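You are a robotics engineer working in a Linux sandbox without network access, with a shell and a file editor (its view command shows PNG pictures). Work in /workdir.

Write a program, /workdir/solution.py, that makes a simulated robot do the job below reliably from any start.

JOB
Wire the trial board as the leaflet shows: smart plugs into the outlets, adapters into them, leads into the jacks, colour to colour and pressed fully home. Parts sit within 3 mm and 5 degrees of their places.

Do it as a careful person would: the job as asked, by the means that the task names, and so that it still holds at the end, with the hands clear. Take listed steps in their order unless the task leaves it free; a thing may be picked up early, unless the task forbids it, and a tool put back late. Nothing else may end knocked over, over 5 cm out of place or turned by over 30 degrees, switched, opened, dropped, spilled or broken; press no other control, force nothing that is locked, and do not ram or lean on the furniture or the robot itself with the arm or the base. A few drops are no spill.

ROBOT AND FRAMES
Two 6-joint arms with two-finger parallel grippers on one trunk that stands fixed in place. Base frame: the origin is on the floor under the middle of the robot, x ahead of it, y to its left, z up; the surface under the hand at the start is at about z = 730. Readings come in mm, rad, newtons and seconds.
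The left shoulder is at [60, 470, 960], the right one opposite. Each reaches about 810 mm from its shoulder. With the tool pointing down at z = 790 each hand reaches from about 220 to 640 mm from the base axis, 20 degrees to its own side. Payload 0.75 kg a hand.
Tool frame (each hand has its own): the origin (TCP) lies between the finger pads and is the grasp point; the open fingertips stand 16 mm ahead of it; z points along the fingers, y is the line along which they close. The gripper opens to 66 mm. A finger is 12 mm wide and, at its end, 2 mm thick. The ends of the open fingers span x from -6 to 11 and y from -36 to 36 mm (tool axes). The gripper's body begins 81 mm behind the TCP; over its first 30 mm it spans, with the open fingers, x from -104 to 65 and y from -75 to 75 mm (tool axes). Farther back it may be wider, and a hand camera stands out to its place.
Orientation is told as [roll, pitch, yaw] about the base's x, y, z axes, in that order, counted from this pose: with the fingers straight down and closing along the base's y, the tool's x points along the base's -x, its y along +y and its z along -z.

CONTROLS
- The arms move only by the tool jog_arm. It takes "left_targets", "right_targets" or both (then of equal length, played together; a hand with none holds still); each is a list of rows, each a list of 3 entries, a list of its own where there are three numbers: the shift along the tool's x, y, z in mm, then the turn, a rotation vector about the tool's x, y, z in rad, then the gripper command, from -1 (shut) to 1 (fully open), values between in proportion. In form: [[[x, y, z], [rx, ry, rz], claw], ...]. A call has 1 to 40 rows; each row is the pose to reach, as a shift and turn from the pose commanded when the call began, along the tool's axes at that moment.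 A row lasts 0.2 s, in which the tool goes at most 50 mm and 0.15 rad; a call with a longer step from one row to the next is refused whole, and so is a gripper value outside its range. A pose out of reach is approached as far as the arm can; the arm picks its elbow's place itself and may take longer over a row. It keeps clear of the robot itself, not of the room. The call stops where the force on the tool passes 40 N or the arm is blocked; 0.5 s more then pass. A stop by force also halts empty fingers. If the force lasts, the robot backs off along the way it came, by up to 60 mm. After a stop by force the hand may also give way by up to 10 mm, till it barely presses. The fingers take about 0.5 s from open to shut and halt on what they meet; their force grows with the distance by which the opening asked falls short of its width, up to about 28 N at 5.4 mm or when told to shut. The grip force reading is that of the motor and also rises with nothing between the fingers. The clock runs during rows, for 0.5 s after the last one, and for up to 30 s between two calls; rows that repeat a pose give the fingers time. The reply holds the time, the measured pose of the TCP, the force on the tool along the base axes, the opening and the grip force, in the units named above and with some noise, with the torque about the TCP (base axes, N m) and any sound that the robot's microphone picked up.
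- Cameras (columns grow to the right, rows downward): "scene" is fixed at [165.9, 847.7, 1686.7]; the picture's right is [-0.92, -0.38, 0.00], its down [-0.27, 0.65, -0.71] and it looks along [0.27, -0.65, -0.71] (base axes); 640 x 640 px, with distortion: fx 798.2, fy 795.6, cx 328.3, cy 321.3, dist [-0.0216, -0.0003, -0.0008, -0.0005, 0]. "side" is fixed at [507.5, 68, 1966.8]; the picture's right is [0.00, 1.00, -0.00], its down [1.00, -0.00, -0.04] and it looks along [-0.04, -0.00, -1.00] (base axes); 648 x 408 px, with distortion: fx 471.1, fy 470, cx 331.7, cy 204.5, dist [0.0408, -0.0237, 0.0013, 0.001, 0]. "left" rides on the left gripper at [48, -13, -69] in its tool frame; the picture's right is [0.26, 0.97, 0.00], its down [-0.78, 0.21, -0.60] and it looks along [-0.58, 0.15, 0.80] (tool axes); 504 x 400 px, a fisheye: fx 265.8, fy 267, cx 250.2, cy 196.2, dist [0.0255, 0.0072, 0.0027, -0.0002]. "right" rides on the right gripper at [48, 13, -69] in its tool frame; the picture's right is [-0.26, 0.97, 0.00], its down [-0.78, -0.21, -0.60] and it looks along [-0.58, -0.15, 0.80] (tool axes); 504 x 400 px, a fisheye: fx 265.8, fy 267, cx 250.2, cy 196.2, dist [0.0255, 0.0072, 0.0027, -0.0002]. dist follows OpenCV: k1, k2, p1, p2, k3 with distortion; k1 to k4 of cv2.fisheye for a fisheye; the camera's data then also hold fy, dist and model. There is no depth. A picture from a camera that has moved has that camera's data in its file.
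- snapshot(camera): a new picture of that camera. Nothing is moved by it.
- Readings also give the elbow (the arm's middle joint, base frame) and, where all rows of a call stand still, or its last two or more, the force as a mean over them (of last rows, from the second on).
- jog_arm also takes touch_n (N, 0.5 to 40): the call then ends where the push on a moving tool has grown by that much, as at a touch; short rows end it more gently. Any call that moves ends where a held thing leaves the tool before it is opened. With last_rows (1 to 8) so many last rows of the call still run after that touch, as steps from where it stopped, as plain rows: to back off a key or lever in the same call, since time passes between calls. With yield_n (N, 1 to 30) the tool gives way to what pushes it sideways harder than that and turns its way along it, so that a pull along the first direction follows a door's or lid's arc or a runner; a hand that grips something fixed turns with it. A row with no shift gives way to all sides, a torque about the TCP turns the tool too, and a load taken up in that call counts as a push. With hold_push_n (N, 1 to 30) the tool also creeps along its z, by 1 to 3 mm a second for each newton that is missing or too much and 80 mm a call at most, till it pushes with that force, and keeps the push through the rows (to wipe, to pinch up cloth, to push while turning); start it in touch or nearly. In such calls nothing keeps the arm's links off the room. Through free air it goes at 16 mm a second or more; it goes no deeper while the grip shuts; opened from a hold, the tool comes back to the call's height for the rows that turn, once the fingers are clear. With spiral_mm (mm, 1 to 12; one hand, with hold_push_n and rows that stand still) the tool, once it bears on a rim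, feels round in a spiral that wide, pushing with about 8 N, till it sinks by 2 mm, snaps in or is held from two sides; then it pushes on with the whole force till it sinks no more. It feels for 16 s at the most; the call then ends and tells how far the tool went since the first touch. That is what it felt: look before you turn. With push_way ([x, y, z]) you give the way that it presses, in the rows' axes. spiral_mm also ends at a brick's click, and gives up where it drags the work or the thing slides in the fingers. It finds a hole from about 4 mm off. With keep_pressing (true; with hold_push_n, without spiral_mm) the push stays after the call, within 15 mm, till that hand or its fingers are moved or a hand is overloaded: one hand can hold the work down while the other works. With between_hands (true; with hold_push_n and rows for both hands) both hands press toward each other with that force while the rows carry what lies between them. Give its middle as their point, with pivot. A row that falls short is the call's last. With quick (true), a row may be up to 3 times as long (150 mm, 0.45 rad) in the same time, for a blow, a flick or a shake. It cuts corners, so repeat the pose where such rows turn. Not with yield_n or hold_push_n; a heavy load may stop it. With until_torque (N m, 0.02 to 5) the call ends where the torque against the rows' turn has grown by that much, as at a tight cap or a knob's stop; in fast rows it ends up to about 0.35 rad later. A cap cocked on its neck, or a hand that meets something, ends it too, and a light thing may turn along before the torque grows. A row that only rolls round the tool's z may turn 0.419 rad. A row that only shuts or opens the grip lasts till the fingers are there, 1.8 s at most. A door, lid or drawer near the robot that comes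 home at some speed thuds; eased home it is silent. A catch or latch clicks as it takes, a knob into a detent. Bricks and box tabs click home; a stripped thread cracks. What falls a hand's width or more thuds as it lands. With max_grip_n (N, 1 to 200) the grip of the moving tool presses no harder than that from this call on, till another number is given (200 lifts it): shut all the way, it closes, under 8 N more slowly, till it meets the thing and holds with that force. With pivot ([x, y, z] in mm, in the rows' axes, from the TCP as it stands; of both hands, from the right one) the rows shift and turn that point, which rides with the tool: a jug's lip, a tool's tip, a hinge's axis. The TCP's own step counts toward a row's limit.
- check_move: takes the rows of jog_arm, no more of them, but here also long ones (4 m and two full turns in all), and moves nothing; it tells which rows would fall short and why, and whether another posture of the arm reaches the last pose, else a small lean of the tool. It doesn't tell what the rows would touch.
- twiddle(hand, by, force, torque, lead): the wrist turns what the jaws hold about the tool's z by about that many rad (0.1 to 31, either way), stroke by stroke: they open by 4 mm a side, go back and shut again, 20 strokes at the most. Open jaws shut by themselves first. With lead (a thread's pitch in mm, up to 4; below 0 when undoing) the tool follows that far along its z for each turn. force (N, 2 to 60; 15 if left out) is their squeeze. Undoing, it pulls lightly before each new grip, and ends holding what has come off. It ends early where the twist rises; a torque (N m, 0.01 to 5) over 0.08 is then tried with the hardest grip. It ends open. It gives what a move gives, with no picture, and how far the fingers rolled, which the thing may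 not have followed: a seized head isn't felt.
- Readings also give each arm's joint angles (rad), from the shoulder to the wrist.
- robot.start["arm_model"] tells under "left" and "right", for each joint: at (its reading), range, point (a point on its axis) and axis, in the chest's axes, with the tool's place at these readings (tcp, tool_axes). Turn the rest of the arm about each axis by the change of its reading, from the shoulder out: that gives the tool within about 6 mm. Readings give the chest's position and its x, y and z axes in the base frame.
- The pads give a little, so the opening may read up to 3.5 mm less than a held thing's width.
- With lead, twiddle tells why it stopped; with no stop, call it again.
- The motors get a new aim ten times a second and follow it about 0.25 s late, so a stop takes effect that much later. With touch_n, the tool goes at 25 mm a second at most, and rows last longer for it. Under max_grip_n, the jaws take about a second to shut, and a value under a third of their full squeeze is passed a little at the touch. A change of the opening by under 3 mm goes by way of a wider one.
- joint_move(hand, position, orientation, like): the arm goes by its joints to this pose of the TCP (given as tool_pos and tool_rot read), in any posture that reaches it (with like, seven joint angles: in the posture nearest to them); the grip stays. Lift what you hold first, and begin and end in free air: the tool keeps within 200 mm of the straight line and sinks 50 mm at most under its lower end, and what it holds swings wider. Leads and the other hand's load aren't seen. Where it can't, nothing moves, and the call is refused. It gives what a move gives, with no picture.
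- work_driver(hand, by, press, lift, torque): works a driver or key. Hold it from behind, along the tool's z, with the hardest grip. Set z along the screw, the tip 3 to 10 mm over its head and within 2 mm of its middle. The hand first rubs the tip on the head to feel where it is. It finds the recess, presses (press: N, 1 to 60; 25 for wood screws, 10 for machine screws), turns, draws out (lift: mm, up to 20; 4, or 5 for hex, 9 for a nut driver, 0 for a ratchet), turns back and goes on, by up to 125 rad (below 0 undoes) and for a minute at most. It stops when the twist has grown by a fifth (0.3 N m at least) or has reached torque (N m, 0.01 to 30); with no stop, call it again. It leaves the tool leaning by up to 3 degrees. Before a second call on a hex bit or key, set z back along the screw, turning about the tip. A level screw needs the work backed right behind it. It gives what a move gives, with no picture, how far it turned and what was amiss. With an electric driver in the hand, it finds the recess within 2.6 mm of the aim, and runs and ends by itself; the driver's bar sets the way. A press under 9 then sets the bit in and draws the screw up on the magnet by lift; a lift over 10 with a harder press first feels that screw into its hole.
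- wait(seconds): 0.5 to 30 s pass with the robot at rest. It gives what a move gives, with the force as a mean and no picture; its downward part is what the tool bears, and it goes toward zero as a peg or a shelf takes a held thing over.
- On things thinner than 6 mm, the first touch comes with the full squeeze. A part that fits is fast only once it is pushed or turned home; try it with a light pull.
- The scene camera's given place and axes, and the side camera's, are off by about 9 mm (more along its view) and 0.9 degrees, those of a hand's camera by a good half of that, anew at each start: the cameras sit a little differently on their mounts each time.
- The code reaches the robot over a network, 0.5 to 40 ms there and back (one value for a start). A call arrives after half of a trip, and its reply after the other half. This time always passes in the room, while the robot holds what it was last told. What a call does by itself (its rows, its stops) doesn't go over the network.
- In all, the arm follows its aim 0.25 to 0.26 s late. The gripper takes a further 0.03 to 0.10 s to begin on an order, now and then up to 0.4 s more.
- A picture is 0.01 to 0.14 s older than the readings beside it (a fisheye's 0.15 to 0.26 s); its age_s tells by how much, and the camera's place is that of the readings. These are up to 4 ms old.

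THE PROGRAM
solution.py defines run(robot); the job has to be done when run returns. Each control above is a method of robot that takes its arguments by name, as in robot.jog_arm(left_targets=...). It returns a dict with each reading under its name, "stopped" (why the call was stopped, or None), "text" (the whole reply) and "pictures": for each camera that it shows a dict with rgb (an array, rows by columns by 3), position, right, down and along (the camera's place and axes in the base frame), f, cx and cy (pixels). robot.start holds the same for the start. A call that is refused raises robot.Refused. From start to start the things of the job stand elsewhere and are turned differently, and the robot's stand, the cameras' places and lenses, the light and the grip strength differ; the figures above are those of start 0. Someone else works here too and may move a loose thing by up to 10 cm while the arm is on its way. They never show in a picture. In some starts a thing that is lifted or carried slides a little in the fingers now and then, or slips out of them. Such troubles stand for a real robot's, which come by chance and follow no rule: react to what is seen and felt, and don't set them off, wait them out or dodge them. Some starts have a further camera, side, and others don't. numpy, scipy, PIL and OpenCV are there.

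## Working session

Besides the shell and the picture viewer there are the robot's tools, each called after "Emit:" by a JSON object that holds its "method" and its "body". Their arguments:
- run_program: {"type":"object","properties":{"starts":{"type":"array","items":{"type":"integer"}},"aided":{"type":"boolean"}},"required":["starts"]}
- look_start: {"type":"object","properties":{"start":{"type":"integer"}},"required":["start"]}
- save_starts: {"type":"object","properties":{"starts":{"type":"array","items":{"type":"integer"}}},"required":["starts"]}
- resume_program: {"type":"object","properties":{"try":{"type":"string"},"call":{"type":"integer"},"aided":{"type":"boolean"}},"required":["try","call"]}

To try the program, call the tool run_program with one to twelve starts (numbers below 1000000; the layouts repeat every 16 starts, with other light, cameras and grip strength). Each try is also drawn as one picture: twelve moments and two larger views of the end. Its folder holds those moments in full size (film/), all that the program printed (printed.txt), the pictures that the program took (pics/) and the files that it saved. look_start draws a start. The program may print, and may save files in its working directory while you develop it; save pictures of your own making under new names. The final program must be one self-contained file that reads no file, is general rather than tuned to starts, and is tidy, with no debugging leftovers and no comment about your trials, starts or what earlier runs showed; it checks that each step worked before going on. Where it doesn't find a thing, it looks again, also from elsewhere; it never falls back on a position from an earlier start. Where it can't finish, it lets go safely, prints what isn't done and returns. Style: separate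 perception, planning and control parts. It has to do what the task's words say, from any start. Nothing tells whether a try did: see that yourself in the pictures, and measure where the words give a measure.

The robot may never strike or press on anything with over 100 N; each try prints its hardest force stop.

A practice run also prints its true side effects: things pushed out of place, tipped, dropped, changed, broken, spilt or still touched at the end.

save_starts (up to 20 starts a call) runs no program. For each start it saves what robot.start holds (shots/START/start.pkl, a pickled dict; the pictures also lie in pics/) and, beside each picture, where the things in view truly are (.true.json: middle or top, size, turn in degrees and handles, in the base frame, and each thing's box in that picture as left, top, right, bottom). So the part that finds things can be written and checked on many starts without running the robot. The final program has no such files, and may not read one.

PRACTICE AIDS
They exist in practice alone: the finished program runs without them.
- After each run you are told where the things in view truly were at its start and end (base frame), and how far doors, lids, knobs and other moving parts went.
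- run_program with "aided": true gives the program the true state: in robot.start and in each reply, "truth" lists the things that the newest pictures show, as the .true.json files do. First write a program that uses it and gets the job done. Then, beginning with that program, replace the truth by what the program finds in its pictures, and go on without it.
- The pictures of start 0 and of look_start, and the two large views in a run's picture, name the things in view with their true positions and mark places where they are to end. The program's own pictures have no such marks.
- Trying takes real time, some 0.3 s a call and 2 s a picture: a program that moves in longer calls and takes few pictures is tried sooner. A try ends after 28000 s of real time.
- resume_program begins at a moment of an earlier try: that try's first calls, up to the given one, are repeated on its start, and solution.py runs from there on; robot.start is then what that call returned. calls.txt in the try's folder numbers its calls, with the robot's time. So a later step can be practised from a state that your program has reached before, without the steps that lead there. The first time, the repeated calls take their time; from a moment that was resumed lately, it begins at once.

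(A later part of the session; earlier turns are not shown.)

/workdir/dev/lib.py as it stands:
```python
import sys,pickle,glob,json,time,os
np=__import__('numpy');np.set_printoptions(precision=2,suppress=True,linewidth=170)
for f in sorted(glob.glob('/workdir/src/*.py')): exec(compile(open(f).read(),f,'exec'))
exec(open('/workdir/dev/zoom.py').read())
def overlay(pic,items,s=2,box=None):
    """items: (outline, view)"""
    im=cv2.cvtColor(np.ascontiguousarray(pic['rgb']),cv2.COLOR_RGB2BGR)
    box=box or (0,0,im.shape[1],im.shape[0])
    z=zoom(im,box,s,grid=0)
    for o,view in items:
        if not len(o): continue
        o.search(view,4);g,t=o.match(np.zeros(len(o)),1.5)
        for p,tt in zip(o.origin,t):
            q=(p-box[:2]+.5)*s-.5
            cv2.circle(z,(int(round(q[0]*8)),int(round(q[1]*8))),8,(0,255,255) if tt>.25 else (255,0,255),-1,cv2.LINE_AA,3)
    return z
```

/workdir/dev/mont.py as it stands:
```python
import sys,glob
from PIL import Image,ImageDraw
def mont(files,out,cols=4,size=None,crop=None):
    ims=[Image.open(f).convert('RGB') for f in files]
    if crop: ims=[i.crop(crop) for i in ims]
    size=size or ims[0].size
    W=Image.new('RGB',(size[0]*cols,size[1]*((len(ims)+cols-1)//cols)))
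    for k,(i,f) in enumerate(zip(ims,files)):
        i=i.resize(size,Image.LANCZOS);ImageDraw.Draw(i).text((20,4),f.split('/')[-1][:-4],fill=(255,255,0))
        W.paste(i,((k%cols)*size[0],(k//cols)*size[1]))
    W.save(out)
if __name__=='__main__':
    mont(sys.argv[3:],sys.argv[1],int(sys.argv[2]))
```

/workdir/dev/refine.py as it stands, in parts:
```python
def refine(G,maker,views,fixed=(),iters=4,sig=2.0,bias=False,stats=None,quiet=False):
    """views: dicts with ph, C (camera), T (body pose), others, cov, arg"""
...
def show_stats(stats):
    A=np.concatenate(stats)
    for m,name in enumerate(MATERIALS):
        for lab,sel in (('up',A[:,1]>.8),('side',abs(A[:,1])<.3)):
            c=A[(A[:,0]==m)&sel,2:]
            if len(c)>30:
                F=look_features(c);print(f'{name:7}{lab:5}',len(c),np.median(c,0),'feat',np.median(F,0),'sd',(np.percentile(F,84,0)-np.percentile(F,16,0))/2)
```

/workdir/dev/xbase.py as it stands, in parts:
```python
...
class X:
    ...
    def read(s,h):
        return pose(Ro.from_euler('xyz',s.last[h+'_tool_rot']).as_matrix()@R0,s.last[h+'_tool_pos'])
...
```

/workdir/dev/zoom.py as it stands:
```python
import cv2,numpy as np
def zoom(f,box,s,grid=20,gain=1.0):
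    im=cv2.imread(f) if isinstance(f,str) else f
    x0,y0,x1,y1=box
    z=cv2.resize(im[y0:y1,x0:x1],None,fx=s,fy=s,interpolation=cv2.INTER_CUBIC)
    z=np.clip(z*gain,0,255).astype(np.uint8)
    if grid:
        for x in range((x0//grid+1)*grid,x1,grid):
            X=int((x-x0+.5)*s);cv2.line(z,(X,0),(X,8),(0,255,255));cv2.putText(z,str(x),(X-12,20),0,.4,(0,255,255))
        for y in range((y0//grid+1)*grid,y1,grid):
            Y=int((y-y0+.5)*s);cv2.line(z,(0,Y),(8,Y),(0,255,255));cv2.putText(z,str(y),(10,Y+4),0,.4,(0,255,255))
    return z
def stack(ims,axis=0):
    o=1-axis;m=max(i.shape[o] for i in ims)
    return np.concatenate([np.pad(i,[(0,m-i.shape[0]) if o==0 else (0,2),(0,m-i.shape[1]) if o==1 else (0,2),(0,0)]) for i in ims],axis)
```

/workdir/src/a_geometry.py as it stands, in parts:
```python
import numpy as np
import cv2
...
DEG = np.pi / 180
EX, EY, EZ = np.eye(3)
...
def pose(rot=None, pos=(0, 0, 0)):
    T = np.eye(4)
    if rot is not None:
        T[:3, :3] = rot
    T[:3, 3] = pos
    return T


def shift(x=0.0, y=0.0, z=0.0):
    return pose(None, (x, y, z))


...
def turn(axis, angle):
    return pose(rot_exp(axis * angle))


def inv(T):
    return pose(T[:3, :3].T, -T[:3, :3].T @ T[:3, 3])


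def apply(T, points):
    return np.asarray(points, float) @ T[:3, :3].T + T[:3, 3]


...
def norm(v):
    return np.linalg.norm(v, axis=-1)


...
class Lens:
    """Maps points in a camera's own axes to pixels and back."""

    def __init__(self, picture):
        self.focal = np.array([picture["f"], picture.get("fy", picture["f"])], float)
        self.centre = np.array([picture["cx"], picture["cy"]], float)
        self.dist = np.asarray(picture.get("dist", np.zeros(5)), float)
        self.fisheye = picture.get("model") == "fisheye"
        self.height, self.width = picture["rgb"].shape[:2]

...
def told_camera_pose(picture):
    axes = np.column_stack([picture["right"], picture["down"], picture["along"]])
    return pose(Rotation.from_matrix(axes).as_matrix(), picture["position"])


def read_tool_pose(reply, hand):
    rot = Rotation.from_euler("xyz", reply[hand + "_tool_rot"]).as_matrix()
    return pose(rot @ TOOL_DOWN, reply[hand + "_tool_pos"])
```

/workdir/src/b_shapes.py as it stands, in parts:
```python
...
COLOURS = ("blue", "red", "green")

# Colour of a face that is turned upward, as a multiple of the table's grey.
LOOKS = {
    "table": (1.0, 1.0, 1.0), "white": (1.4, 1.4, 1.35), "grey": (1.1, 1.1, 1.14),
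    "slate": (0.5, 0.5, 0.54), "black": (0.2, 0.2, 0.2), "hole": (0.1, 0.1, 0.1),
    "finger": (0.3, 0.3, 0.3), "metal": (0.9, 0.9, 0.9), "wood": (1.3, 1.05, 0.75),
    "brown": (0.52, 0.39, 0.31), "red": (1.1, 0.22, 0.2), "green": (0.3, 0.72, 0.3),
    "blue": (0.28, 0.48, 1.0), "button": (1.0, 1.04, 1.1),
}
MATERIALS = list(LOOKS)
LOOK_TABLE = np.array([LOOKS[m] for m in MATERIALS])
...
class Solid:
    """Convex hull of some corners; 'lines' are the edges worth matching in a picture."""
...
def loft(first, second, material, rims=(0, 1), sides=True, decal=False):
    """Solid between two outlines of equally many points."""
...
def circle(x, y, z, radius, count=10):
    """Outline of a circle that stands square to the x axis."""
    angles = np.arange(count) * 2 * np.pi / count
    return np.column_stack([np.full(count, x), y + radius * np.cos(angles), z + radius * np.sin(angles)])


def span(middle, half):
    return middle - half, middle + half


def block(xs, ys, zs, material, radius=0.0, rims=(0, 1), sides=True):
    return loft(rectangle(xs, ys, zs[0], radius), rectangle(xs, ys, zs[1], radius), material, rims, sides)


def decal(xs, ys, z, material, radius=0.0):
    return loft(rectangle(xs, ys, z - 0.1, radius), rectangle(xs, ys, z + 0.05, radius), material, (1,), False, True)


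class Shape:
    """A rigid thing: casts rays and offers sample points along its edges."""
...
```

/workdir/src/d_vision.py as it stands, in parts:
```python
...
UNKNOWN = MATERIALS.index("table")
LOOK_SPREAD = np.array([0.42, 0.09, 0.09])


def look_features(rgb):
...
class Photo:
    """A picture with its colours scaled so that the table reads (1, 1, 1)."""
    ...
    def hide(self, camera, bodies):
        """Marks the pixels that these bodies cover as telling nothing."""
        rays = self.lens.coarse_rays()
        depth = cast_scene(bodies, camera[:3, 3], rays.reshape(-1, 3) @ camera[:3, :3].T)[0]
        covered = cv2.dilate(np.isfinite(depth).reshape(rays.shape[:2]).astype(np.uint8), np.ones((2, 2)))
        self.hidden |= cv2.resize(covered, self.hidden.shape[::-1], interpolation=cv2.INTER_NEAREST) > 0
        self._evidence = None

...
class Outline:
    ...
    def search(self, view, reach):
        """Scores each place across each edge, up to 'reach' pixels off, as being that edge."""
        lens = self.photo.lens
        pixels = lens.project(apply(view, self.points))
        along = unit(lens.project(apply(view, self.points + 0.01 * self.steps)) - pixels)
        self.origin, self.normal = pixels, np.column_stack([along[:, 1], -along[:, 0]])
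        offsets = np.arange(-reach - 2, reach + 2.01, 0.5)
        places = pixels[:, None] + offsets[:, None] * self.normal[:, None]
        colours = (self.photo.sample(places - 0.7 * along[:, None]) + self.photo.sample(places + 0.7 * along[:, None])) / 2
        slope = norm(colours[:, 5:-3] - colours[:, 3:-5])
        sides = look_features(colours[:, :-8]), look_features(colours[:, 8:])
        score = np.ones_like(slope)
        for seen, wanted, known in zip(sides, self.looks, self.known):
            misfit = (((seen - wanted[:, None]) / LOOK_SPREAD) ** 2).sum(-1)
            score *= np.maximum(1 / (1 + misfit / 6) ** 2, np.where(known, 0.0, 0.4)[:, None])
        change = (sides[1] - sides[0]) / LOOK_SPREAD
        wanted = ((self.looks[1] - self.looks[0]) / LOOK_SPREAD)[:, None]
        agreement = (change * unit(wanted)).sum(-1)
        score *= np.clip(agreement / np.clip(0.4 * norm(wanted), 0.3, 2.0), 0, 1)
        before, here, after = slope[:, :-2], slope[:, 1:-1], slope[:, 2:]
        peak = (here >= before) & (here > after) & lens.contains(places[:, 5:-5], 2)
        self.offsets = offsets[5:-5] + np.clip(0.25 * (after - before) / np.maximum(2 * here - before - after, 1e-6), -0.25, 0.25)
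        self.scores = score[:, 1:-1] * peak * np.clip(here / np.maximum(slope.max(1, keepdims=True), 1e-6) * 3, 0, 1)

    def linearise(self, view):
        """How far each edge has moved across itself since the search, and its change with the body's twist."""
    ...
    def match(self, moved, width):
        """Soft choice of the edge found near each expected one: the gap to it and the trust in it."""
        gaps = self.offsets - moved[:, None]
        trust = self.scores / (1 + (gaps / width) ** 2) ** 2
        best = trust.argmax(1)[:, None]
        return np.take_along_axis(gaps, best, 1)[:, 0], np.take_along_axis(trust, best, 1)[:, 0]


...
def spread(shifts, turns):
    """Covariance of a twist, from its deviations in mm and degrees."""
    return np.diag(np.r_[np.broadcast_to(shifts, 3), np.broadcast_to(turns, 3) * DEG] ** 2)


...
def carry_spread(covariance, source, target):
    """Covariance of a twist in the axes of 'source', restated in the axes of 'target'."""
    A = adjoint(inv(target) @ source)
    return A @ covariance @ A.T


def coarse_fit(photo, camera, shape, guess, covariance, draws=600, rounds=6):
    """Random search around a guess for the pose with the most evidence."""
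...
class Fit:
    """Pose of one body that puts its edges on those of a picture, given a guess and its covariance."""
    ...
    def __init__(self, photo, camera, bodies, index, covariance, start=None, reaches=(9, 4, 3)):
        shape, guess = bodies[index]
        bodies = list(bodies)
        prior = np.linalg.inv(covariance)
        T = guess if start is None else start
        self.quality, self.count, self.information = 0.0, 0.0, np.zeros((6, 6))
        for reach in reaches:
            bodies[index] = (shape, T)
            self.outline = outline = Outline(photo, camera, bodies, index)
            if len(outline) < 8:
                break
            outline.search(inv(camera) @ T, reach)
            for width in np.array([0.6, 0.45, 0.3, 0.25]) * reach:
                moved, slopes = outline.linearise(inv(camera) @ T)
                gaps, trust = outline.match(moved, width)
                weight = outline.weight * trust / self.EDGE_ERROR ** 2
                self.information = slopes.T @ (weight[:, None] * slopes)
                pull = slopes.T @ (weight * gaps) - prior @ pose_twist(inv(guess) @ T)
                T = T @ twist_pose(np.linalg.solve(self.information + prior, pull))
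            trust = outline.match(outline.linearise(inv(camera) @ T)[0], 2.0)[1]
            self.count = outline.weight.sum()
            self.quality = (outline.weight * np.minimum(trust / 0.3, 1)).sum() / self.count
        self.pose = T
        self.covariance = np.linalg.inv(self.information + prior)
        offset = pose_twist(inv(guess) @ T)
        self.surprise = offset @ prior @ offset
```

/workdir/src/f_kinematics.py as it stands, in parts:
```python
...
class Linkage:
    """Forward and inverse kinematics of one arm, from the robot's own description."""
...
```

View /workdir/v/a.png

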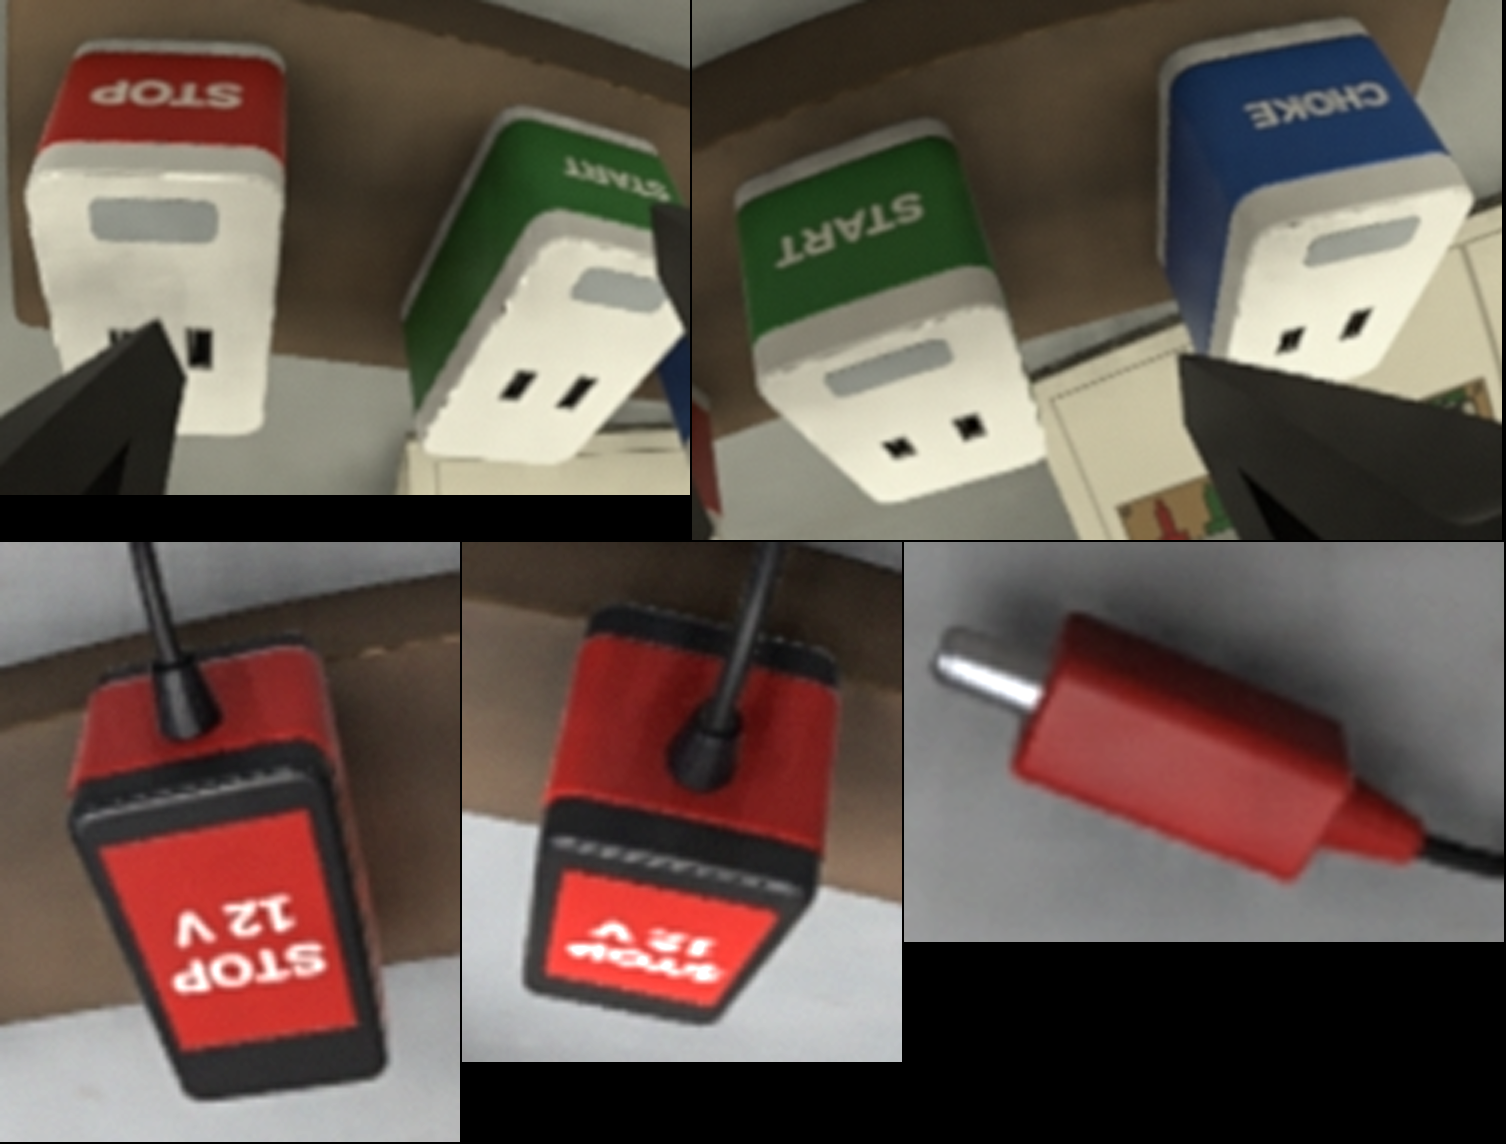

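```bash
cd /workdir; python3 - <<'E'
import re
p='src/b_shapes.py';s=open(p).read()
a=s.index('# Colour of a face');b=s.index('MATERIALS = list')
s=s[:a]+'''# Colour of a face that is turned upward, as a multiple of the table's grey.
LOOKS = {
    "table": (0.88, 0.88, 0.88), "white": (1.39, 1.37, 1.33), "grey": (1.1, 1.1, 1.12),
    "slate": (0.5, 0.5, 0.52), "black": (0.26, 0.25, 0.25), "hole": (0.25, 0.25, 0.25),
    "finger": (0.3, 0.3, 0.3), "metal": (0.9, 0.9, 0.9), "wood": (1.16, 1.01, 0.8),
    "brown": (0.55, 0.43, 0.34), "red": (1.1, 0.33, 0.3), "green": (0.42, 0.78, 0.42),
    "blue": (0.38, 0.56, 0.96), "button": (1.05, 1.08, 1.12),
}
'''+s[b:]
open(p,'w').write(s)
p='src/d_vision.py';s=open(p).read()
s=s.replace('''    def __init__(self, picture):
        self.lens = Lens(picture)
''','''    def __init__(self, picture, glare=USUAL_GLARE):
        self.lens = Lens(picture)
        self.glare = glare
''')
s=s.replace('''LOOK_SPREAD = np.array([0.42, 0.09, 0.09])
''','''LOOK_SPREAD = np.array([0.42, 0.09, 0.09])
USUAL_GLARE = 0.35  # pixels by which a bright face seems to reach into a black one
''')
s=s.replace('''            misfit = (((seen - wanted[:, None]) / LOOK_SPREAD) ** 2).sum(-1)
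''','''            spreads = LOOK_SPREAD + np.outer(0.2 * norm(wanted[:, 1:]), (0, 1, 1))
            misfit = (((seen - wanted[:, None]) / spreads[:, None]) ** 2).sum(-1)
''')
s=s.replace('''        self.offsets = offsets[5:-5] + np.clip(0.25 * (after - before) / np.maximum(2 * here - before - after, 1e-6), -0.25, 0.25)
''','''        levels = colours[:, 1:-9].mean(-1), colours[:, 9:-1].mean(-1)
        self.brightening = (levels[1] - levels[0]) / (levels[1] + levels[0] + 0.05)
        summit = np.clip(0.25 * (after - before) / np.maximum(2 * here - before - after, 1e-6), -0.25, 0.25)
        self.offsets = offsets[5:-5] + summit + self.photo.glare * self.brightening
''')
s=s.replace('''        best = trust.argmax(1)[:, None]
        return np.take_along_axis(gaps, best, 1)[:, 0], np.take_along_axis(trust, best, 1)[:, 0]
''','''        self.best = np.arange(len(gaps)), trust.argmax(1)
        return gaps[self.best], trust[self.best]
''')
s+='''    def glare(self):
        """The camera's glare that would fit this picture best, and the weight of that estimate."""
        outline = self.outline
        moved, slopes = outline.linearise(self.view)
        gaps, trust = outline.match(moved, 1.0)
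        slopes = np.column_stack([slopes, -outline.brightening[outline.best]])
        weight = outline.weight * trust / self.EDGE_ERROR ** 2
        covariance = np.linalg.inv(slopes.T @ (weight[:, None] * slopes) + 1e-3 * np.eye(7))
        return outline.photo.glare + covariance[6] @ slopes.T @ (weight * gaps), 1 / covariance[6, 6]


'''
s=s.replace('''        self.surprise = offset @ prior @ offset


    def glare''','''        self.surprise = offset @ prior @ offset

    def glare''').replace("        self.pose = T\n","        self.pose, self.view = T, inv(camera) @ T\n")
open(p,'w').write(s)
E
cat > dev/geom2.py <<'E'
class NS(dict):
    __getattr__=dict.__getitem__
def slots(G,x,y,z):
    return [decal(span(x,G.s0),span(y-G.sl,G.sw),z,'hole'),decal(span(x,G.s1),span(y+G.sl,G.sw),z,'hole')]
def blades():
    return [block(span(0,3.2),span(y,.75),(-16,0),'metal',rims=(),sides=False) for y in (-6.35,6.35)]
def moved(S,T): return [Solid(apply(T,s.corners),MATERIALS[s.material],[(apply(T,a),apply(T,b)) for a,b in s.lines],s.decal) for s in S]
GS=NS(x0=-36,x1=26,w=17.8,h=36,z0=2.5,z1=30,r=5,sx=0,sl=6.35,sw=2.2,s0=4.5,s1=5.3,bx0=-30,bx1=-21,bw=10,pr=.2,zb=0,hx=-3,hl=45,hw=105,hz=-20,pitch=70)
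def smart(G,c):
    xs=(G.x0,G.x1);ys=span(0,G.w)
    return [block(xs,ys,(G.zb,G.z0),'white',G.r,rims=(0,)),block((G.x0-G.pr,G.x1+G.pr),span(0,G.w+G.pr),(G.z0,G.z1),c,G.r+G.pr),block(xs,ys,(G.z1,G.h),'white',G.r,rims=(1,)),decal((G.bx0,G.bx1),span(0,G.bw),G.h,'button',2)]+slots(G,G.sx,0,G.h)+blades()
def mk_smart(G,c): return Shape(smart(G,c),1.5)
def mk_smarts(G):
    return Shape(sum([moved(smart(G,c),shift(y=k*G.pitch)) for c,k in(('blue',1),('green',0),('red',-1))],[])+[block(span(G.hx,G.hl),span(0,G.hw),(G.hz,0),'brown')],2)
GA=NS(x0=-35,x1=18,w=15,h=32,z0=3.5,z1=27,r=4,lx0=-30,lx1=8,lw=12,cz=21,cl=12,cr0=3.5,cr1=2.3,pr=.3,zb=0,hx=-8,hl=30,hw=115,hz=-20,pitch=85)
def adapter(G,c):
    xs=(G.x0,G.x1);ys=span(0,G.w)
    return [block(xs,ys,(G.zb,G.z0),'black',G.r,rims=(0,)),block((G.x0-G.pr,G.x1+G.pr),span(0,G.w+G.pr),(G.z0,G.z1),c,G.r+G.pr),block(xs,ys,(G.z1,G.h),'black',G.r,rims=(1,)),decal((G.lx0,G.lx1),span(0,G.lw),G.h,c),
      loft(circle(G.x0-G.pr,0,G.cz,G.cr0),circle(G.x0-G.cl,0,G.cz,G.cr1),'black',(0,))]+blades()
def mk_adapter(G,c): return Shape(adapter(G,c),1.5)
def mk_adapters(G):
    return Shape(sum([moved(adapter(G,c),shift(y=k*G.pitch)) for c,k in(('blue',-1),('red',0),('green',1))],[])+[block(span(G.hx,G.hl),span(0,G.hw),(G.hz,0),'brown')],2)
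GP=NS(l=28,w=6.4,cl=10,cr0=4,cr1=2.5,tl=10,tr=2.75)
def mk_barrel(G,c):
    return Shape([block((-G.l,0),span(0,G.w),span(0,G.w),c),loft(circle(-G.l,0,0,G.cr0),circle(-G.l-G.cl,0,0,G.cr1),c,(1,)),loft(circle(0,0,0,G.tr),circle(G.tl,0,0,G.tr),'metal',(1,),True)],1.2)
E
cat > src/c_models.py <<'E'
# =============================================================================
# Models of the things. Blades point down and barrel tips along +x; a plug's
# origin is where it bears on its socket, and a socket's origin is that point too.
# =============================================================================

OUTLETS = {colour: shift(0, y, 39.0) for colour, y in zip(("blue", "red", "green"), (-65, 0, 65))}
JACKS = {colour: shift(-4.75, y, 41.3) for colour, y in zip(("blue", "green", "red"), (-124, -174, -224))}


def slots(x, y, z):
    return [decal(span(x, 4.5), span(y - 6.35, 2.2), z, "hole"), decal(span(x, 5.3), span(y + 6.35, 2.2), z, "hole")]


def board_shape():
    """The board, about the point of the table that lies under its middle outlet."""
    solids = [block((-50, 59.3), (-264.7, 109.5), (0, 11.4), "wood"),
              block(span(0, 35.2), span(0, 96.5), (11.4, 17.9), "slate", 3, rims=(0,)),
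              block((7.3, 51.8), (-247.4, -100.7), (11.4, 60.3), "grey", rims=(1,))]
    for colour in COLOURS:
        _, y, z = OUTLETS[colour][:3, 3]
        solids += [block(span(0, 33.9), span(y, 29.8), (17.9, z), "white", 2.7, rims=(1,)),
                   decal((-46.9, -37.3), span(y, 24), 11.4, colour)] + slots(0, y, z)
        x, y, z = JACKS[colour][:3, 3]
        solids += [block((x, 7.3), span(y, 15.55), span(41.2, 15.45), colour),
                   loft(circle(x + 0.1, y, z, 4.1), circle(x - 0.05, y, z, 4.1), "hole", (1,), False, True)]
    return Shape(solids, 2.5)


def finger_solids(side, gap):
    """One finger in the tool's axes: a wedge, its knuckle and its root."""
    def place(points):
        return (np.array(points, float) + (0, gap / 2, 0)) * (1, side, 1)

    tip = place([(8.2, 0, 18), (-0.8, 0, 18), (8.2, 1, 18), (-0.8, 1, 18)])
    heel = place([(19.4, 4.7, -35), (-25.8, 6.2, -49.4), (19.4, 21.7, -35), (-25.8, 24, -49.4)])
    root = place([(x, y, -55) for x in (-24.3, 19.3) for y in (6.6, 24.3)])
    lines = [(tip[0], tip[1]), (tip[1], 0.2 * tip[1] + 0.8 * heel[1]), (tip[2], 0.1 * tip[2] + 0.9 * heel[2])]
    angles = np.arange(12) * np.pi / 6
    knuckle = [place([(19.7 + 9.5 * np.cos(a), y, -46 + 9.5 * np.sin(a)) for a in angles]) for y in (5.5, 24)]
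    return [Solid(np.r_[tip, heel, root], "finger", lines), loft(*knuckle, "finger", (), False),
            Solid(place([(x, y, z) for x in (-20.3, 19.3) for y in (6.6, 24.5) for z in (-81, -55)]), "finger")]


@lru_cache(maxsize=None)
def fingers_shape(gap):
    return Shape(finger_solids(1, gap) + finger_solids(-1, gap), 1.0)


BOARD = board_shape()


E
sed -i 's/^import numpy as np/from functools import lru_cache\n\nimport numpy as np/' src/a_geometry.py
cat > dev/c4.py <<'E'
exec(open('dev/lib.py').read());exec(open('dev/geom2.py').read());exec(open('dev/refine.py').read())
L=pickle.load(open('runs/003_start0/log.pkl','rb'));s=L['start'];FO=fingers_shape(66)
V={'s':[],'a':[]}
for h,key,tags,B,mk,G in(('right','s',('s0','s1','s2'),shift(631,-290,751)@turn(EZ,-17*DEG)@shift(5),mk_smarts,GS),('left','a',('l2','l3','l4'),shift(637,238,751)@turn(EZ,-12*DEG)@shift(12),mk_adapters,GA)):
    X0=inv(read_tool_pose(s,h))@told_camera_pose(s['pictures'][h])
    f=Fit(Photo(s['pictures'][h]),np.eye(4),[(FO,inv(X0))],0,carry_spread(spread(6,.6),np.eye(4),inv(X0)),reaches=(30,15,6,3));X=inv(f.pose);print(X0[:3,3],X[:3,3],f.quality)
    S=mk(G)
    for e in L['log']:
        if e['name']=='snapshot' and e['tag'] in tags and e['kw']['camera']==h:
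            pic=e['reply']['pictures'][h];ph=Photo(pic);Tr=told_camera_pose(pic)@inv(X0);C=Tr@X;ph.hide(C,[(FO,Tr)])
            cov=carry_spread(spread(14,2.5),Tr,B);g=coarse_fit(ph,C,S,B,cov);f=Fit(ph,C,[(S,B),(FO,Tr)],0,cov,g);print(e['tag'],f.quality,f.pose[:3,3])
            V[key].append(dict(ph=ph,C=C,T=f.pose,T0=B,cov=cov,others=[(FO,Tr)],pic=pic))
st=[]
refine(GS,mk_smarts,V['s'],('pitch','sx','zb','hw','sl'),6,stats=st);refine(GA,mk_adapters,V['a'],('pitch','x1','zb'),6,stats=st);show_stats(st)
cv2.imwrite('v/a.png',stack([stack([overlay(v['pic'],[(v['fit'].outline,v['fit'].view)],1.5,(50,10,470,240)) for v in V[k]]) for k in 'sa'],1))
E
python3 dev/c4.py
```

```text
[ 46.96  12.9  -69.01] [ 50.15  13.69 -74.27] 0.9809438294441246
s0 0.8520024681537246 [ 638.21 -293.14  751.02]
s1 0.7730612420905165 [ 639.76 -293.91  751.36]
s2 0.5596943622903449 [ 637.44 -294.78  752.2 ]
[ 47.98 -11.63 -67.76] [ 52.37 -15.71 -69.56] 0.9630123076643429
l2 0.7059736382434428 [649.76 239.23 750.21]
l3 0.6128801851288593 [651.36 236.33 749.77]
l4 0.5664179480595052 [646.97 238.22 749.54]
0 n 3 rms 0.513 q 0.733 step 1.78 
1 n 3 rms 0.485 q 0.888 step 1.13 
2 n 3 rms 0.29 q 0.903 step 0.44 
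3 n 3 rms 0.265 q 0.903 step 0.15 
4 n 3 rms 0.26 q 0.903 step 0.05 
5 n 3 rms 0.26 q 0.9 step 0.03 
NS(x0=-35.60,x1=25.40,w=17.76,h=36.61,z0=4.36,z1=29.61,r=3.89,sx=0.00,sl=6.35,sw=2.11,s0=4.36,s1=5.11,bx0=-31.74,bx1=-23.50,bw=9.00,pr=0.19,zb=0.00,hx=-1.08,hl=44.30,hw=105.00,hz=-20.51,pitch=70.00)
0 n 3 rms 0.644 q 0.628 step 2.27 
1 n 3 rms 0.471 q 0.716 step 0.91 
2 n 3 rms 0.347 q 0.753 step 0.8 
3 n 3 rms 0.321 q 0.759 step 1.01 
4 n 3 rms 0.292 q 0.758 step 0.33 
5 n 3 rms 0.286 q 0.756 step 0.26 
NS(x0=-36.08,x1=18.00,w=14.68,h=32.02,z0=4.67,z1=27.06,r=2.30,lx0=-30.84,lx1=5.67,lw=12.05,cz=19.03,cl=11.96,cr0=4.08,cr1=2.08,pr=0.75,zb=0.00,hx=-4.92,hl=32.86,hw=113.78,hz=-19.07,pitch=85.00)
table  up    1846 [0.91 0.91 0.91] feat [-0.09 -0.    0.  ] sd [0.25 0.01 0.01]
white  up    960 [1.47 1.46 1.48] feat [0.37 0.   0.  ] sd [0.07 0.   0.  ]
white  side  1018 [0.8  0.77 0.77] feat [-0.23  0.01 -0.01] sd [0.36 0.01 0.01]
black  up    815 [0.32 0.3  0.3 ] feat [-1.08  0.   -0.  ] sd [0.23 0.05 0.03]
black  side  683 [0.2  0.21 0.21] feat [-1.41  0.    0.  ] sd [0.38 0.04 0.04]
hole   up    129 [0.29 0.28 0.25] feat [-1.16  0.01 -0.03] sd [0.62 0.01 0.03]
brown  up    2050 [0.51 0.42 0.36] feat [-0.79  0.05 -0.07] sd [0.29 0.01 0.02]
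brown  side  1260 [0.38 0.31 0.26] feat [-1.06  0.05 -0.07] sd [0.45 0.03 0.05]
red    up    181 [1.3  0.33 0.3 ] feat [-0.42  0.43 -0.23] sd [0.18 0.03 0.02]
red    side  563 [0.62 0.21 0.2 ] feat [-0.96  0.36 -0.2 ] sd [0.19 0.11 0.06]
green  up    103 [0.41 0.83 0.42] feat [-0.55 -0.23 -0.1 ] sd [0.2  0.02 0.01]
green  side  490 [0.26 0.45 0.25] feat [-1.03 -0.18 -0.09] sd [0.22 0.05 0.03]
blue   up    49 [0.57 0.91 1.64] feat [ 0.04 -0.1   0.27] sd [0.15 0.01 0.02]
blue   side  473 [0.23 0.35 0.57] feat [-0.87 -0.08  0.22] sd [0.3  0.04 0.07]
button up    234 [1.02 1.03 1.07] feat [ 0.04 -0.01  0.01] sd [0.07 0.   0.  ]
```

View /workdir/v/a.png

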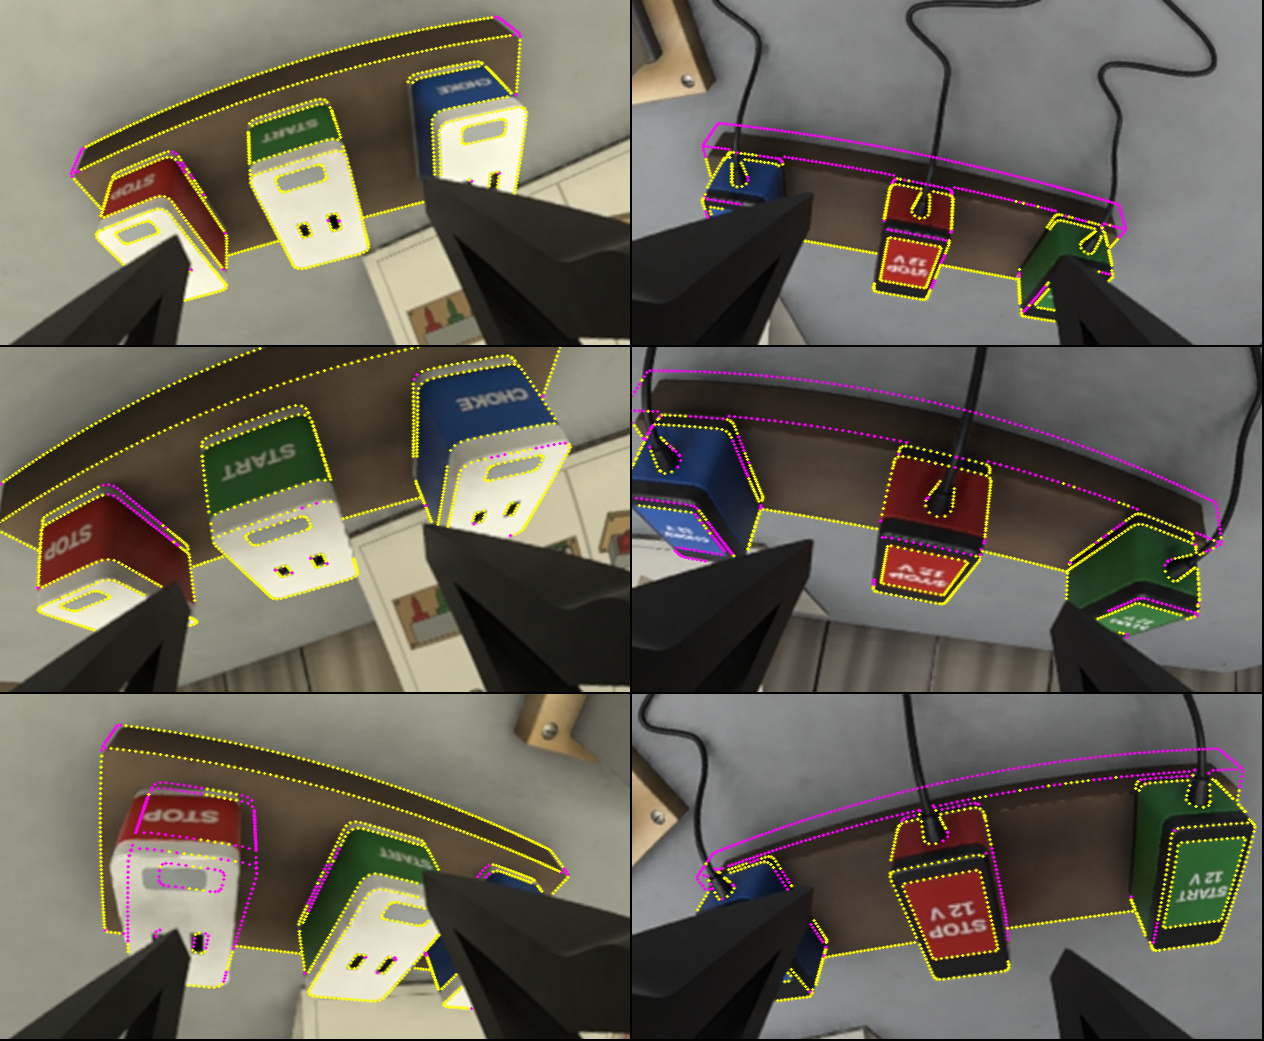

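```bash
cd /workdir; cat > /tmp/q.py <<'E'
exec(open('dev/lib.py').read())
s=pickle.load(open('shots/0/start.pkl','rb'));K=Linkage(s,'left')
print(K.home,'\n',K.limits.T,'\n',K.points,'\n',K.axes);print([k for k in s if k not in('pictures',)])
names=set();off=[];offa=[]
for n in range(16):
    T={}
    for f in glob.glob(f'shots/{n}/pics/*.true.json'):
        for t in json.load(open(f))['things']:T[t['name']]=t
    names|=set(T)
    def g(k):
        c=[t for m,t in T.items() if k in m];return c[0] if c else None
    o=''
    for k in ('leaflet','green smart plug','red adapter','red barrel'):
        t=T.get(k) or g(k)
        o+=f"{k[:9]} {np.array(t['centre'])[:2].astype(int)} {t.get('yaw',0)+90:.0f}  " if t else k[:9]+' none  '
    print(n,o,[ (m[:12],np.array(t['centre'])[:2].astype(int).tolist()) for m,t in T.items() if 'holder' in m or 'rack' in m])
print(names)
E
python3 /tmp/q.py; tail -c 2500 runs/003_start0/printed.txt
```

```text
[-0.83  0.09  1.82 -0.    1.26 -0.83] 
 [[-3.05 -1.82  0.03 -3.05 -1.83 -3.05]
 [ 3.05  1.22  3.11  3.05  2.2   3.05]] 
 [[  60.   470.   911.9]
 [  60.   470.   959.9]
 [ 117.5  533.4 1253.5]
 [ 244.2  673.  1186.7]
 [ 307.5  742.8 1153.3]
 [ 305.   740.2 1048.6]] 
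 [[ 0.    0.   -1.  ]
 [-0.74  0.67  0.  ]
 [-0.74  0.67  0.  ]
 [-0.63 -0.7   0.33]
 [-0.74  0.67  0.  ]
 [ 0.02  0.02  1.  ]]
['stopped', 'text', 't', 'left_tool_pos', 'left_tool_rot', 'left_force', 'left_moment', 'left_finger_gap', 'left_grip_force', 'left_joint angles', 'left_elbow', 'right_tool_pos', 'right_tool_rot', 'right_force', 'right_moment', 'right_finger_gap', 'right_grip_force', 'right_joint angles', 'right_elbow', 'chest position', 'chest axes', 'arm_model']
0 leaflet none  green sma [ 631 -290] -17  red adapt [637 238] -12  red barre [361 299] -12   []
1 leaflet none  green sma [ 597 -281] 31  red adapt [660 326] 0  red barre [377 327] 0   [('smart plug h', [601, -279])]
2 leaflet none  green sma [ 565 -417] 7  red adapt [665 196] -2  red barre [382 208] -2   []
3 leaflet none  green sma [ 532 -394] 3  red adapt [731 370] 20  red barre [464 275] 20   [('smart plug h', [537, -393])]
4 leaflet none  green sma [ 611 -352] 30  red adapt [616 253] -7  red barre [335 287] -7   [('adapter hold', [628, 251]), ('smart plug h', [616, -349])]
5 leaflet none  green sma [ 406 -350] 8  red adapt [656 259] -4  red barre [373 278] -4   [('smart plug h', [411, -350])]
6 leaflet none  green sma [ 588 -373] 18  red adapt [635 250] -11  red barre [357 305] -11   []
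7 leaflet [ 730 -191] -15  green sma [ 372 -369] -14  red adapt [703 371] 22  red barre [441 263] 22   [('smart plug h', [377, -370])]
8 leaflet [ 808 -163] -12  green sma [ 386 -395] -23  red adapt [738 283] -6  red barre [457 315] -6   [('smart plug h', [391, -397])]
9 leaflet none  green sma [ 446 -362] 31  red adapt [641 175] -4  red barre [359 193] -4   [('smart plug h', [450, -359]), ('adapter hold', [654, 174])]
10 leaflet none  green sma [ 549 -341] -37  red adapt [622 269] 18  red barre [352 183] 18   [('adapter hold', [634, 273])]
11 leaflet none  green sma [ 640 -360] 17  red adapt [636 321] 15  red barre [363 246] 15   []
12 leaflet none  green sma [ 386 -303] 36  red adapt [595 274] 6  red barre [313 247] 6   [('smart plug h', [390, -300])]
13 leaflet none  green sma [ 470 -373] -7  red adapt [684 351] 6  red barre [402 321] 6   []
14 leaflet none  green sma [ 559 -352] -33  red adapt [638 299] -5  red barre [355 322] -5   [('adapter hold', [650, 298]), ('smart plug h', [563, -355])]
15 leaflet none  green sma [ 393 -275] 26  red adapt [699 284] -4  red barre [416 304] -4   [('smart plug h', [397, -273]), ('adapter hold', [711, 283])]
{'green barrel plug', 'blue adapter', 'blue barrel plug', 'red smart plug', 'green adapter lead', 'red adapter', 'green adapter', 'red barrel plug', 'leaflet', 'blue smart plug', 'red adapter lead', 'blue adapter lead', 'smart plug holder', 'green smart plug', 'adapter holder'}
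 -0.2 -0.4] F [-9.7, -13.3, 0.7] gap 66.1 None []
b4 right t 8.0 cmd [450.  20. 810.] err [ -0.6  -4.1 -19.8] [-1.8  0.8 -0.3] F [10.7, 18.3, -7.0] gap 66.1 None []
b5 right t 9.9 cmd [480. -60. 850.] err [-1.8 -0.3 -4. ] [-0.2  0.5  0. ] F [-10.5, -10.1, -2.3] gap 66.1 None []
b6 right t 12.1 cmd [ 520. -150.  860.] err [-1.1  2.3  4.1] [ 0.8 -0.  -0.1] F [-20.2, -15.8, -1.9] gap 66.1 None []
b7 right t 14.6 cmd [ 440. -220.  820.] err [-3.   0.9 -9.7] [-0.3  1.3  0.6] F [10.9, 7.2, -5.4] gap 66.1 None []
 right t 17.1 cmd [ 500. -280.  880.] err [-2.9  2.  -3.3] [0.5 0.6 0.3] F [-7.2, -4.1, -2.7] gap 66.1 None []
s0 right t 18.6 cmd [ 590. -280.  840.] err [-1.3  2.6  3. ] [ 0.7 -0.  -0.1] F [-14.1, -6.2, 1.0] gap 66.1 None []
s1 right t 20.0 cmd [ 600. -280.  810.] err [3.  1.8 7.1] [ 0.8 -0.4 -0.2] F [2.2, 0.5, 3.9] gap 66.1 None []
s2 right t 22.1 cmd [ 600. -330.  830.] err [ -6.    2.8 -12.7] [0.3 1.4 0. ] F [-5.2, -1.6, -4.6] gap 66.1 None []
 right t 24.8 cmd [ 330. -330.  900.] err [ 1.2  1.4 -4.5] [0.6 0.4 0.2] F [10.6, 4.6, -4.4] gap 66.1 None []
 right t 26.3 cmd [ 330. -330.  900.] err [ 0.7  1.4 -4.4] [0.5 0.5 0.2] F [11.3, 4.4, -3.3] gap 66.1 None []
 right t 28.1 cmd [ 330. -330.  900.] err [ 0.3  1.2 -4.3] [0.5 0.5 0.2] F [8.6, 2.9, -4.0] gap 49.9 None []
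 right t 29.8 cmd [ 330. -330.  900.] err [-0.2  1.3 -4.2] [0.6 0.6 0.2] F [9.8, 3.2, -3.7] gap 33.0 None []
 right t 31.5 cmd [ 330. -330.  900.] err [-0.7  1.4 -4. ] [0.5 0.6 0.2] F [5.4, 1.7, -4.1] gap 17.3 None []
 right t 33.2 cmd [ 330. -330.  900.] err [-1.   1.4 -3.8] [ 0.4  0.7 -0. ] F [6.5, 3.0, -3.6] gap 0.2 None []
 left t 37.0 cmd [380. 300. 950.] err [-2.3  3.9 -3.5] [ 1.1  0.1 -0. ] F [-10.2, 5.8, -2.8] gap 65.7 None []
l0 left t 38.9 cmd [360. 300. 800.] err [5.3 3.7 1.9] [ 0.8 -0.7  0.4] F [4.4, -1.8, 4.7] gap 65.7 None []
l1 left t 42.0 cmd [361. 299. 770.] err [2.2 3.5 0.7] [ 0.8 -0.3  0.2] F [0.8, -1.2, 5.0] gap 65.7 None []
l2 left t 45.2 cmd [560. 250. 850.] err [-1.2  5.6 -4.2] [ 1.1  0.1 -0. ] F [-14.9, 7.7, 0.8] gap 65.7 None []
l3 left t 46.5 cmd [600. 245. 810.] err [3.1 3.8 0.9] [ 0.8 -0.3  0.3] F [2.8, -0.8, 3.5] gap 65.7 None []
l4 left t 48.5 cmd [620. 240. 830.] err [-1.7  3.9 -5. ] [ 1.3  0.4 -0.1] F [-23.1, 7.9, 0.1] gap 65.7 None []
l5 left t 50.6 cmd [480. 100. 840.] err [ -3.8   9.3 -24.7] [2.7 1.5 0. ] F [-5.7, 6.4, -5.4] gap 65.7 None []
l6 left t 52.5 cmd [480.  50. 830.] err [  0.6   7.9 -21.9] [2.3 0.7 0.5] F [11.9, -11.6, -1.9] gap 65.7 None []
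```

```bash
cd /workdir; python3 - <<'E'
import sys,glob;sys.path.insert(0,'dev')
from mont import mont
fs=[f'shots/{n}/pics/000_side.png' for n in range(16) if glob.glob(f'shots/{n}/pics/000_side.png')];print([f.split('/')[1] for f in fs])
mont(fs,'v/a.png',4,size=(400,300),crop=(100,80,500,380))
E
python3 - <<'E'
import json,glob
for n in (7,8):
  for f in glob.glob(f'/workdir/shots/{n}/pics/*.true.json'):
    for t in json.load(open(f))['things']:
        if t['name']=='leaflet':print(t)
E
```

```text
['0', '1', '2', '3', '4', '5', '6', '7', '8', '9', '10', '11', '12', '13', '14', '15']
{'name': 'leaflet', 'centre': [730.0, -191.0, 863.0], 'size': [420.0, 193.0, 265.0], 'yaw': -105.0, 'tilt': 0, 'foot_top_z': [730.0, 995.0], 'box': [396, 107, 553, 274]}
{'name': 'leaflet', 'centre': [730.0, -191.0, 863.0], 'size': [420.0, 193.0, 265.0], 'yaw': -105.0, 'tilt': 0, 'foot_top_z': [730.0, 995.0], 'box': [404, 293, 616, 604]}
{'name': 'leaflet', 'centre': [730.0, -191.0, 863.0], 'size': [420.0, 193.0, 265.0], 'yaw': -105.0, 'tilt': 0, 'foot_top_z': [730.0, 995.0], 'box': [131, 240, 411, 407]}
{'name': 'leaflet', 'centre': [730.0, -191.0, 863.0], 'size': [420.0, 193.0, 265.0], 'yaw': -105.0, 'tilt': 0, 'foot_top_z': [730.0, 995.0], 'box': [-57, 122, 148, 360]}
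{'name': 'leaflet', 'centre': [808.0, -163.0, 863.0], 'size': [420.0, 193.0, 265.0], 'yaw': -102.0, 'tilt': 0, 'foot_top_z': [730.0, 995.0], 'box': [298, 285, 482, 415]}
{'name': 'leaflet', 'centre': [808.0, -163.0, 863.0], 'size': [420.0, 193.0, 265.0], 'yaw': -102.0, 'tilt': 0, 'foot_top_z': [730.0, 995.0], 'box': [46, 92, 256, 346]}
{'name': 'leaflet', 'centre': [808.0, -163.0, 863.0], 'size': [420.0, 193.0, 265.0], 'yaw': -102.0, 'tilt': 0, 'foot_top_z': [730.0, 995.0], 'box': [131, 256, 433, 432]}
{'name': 'leaflet', 'centre': [808.0, -163.0, 863.0], 'size': [420.0, 193.0, 265.0], 'yaw': -102.0, 'tilt': 0, 'foot_top_z': [730.0, 995.0], 'box': [20, 225, 167, 425]}
```

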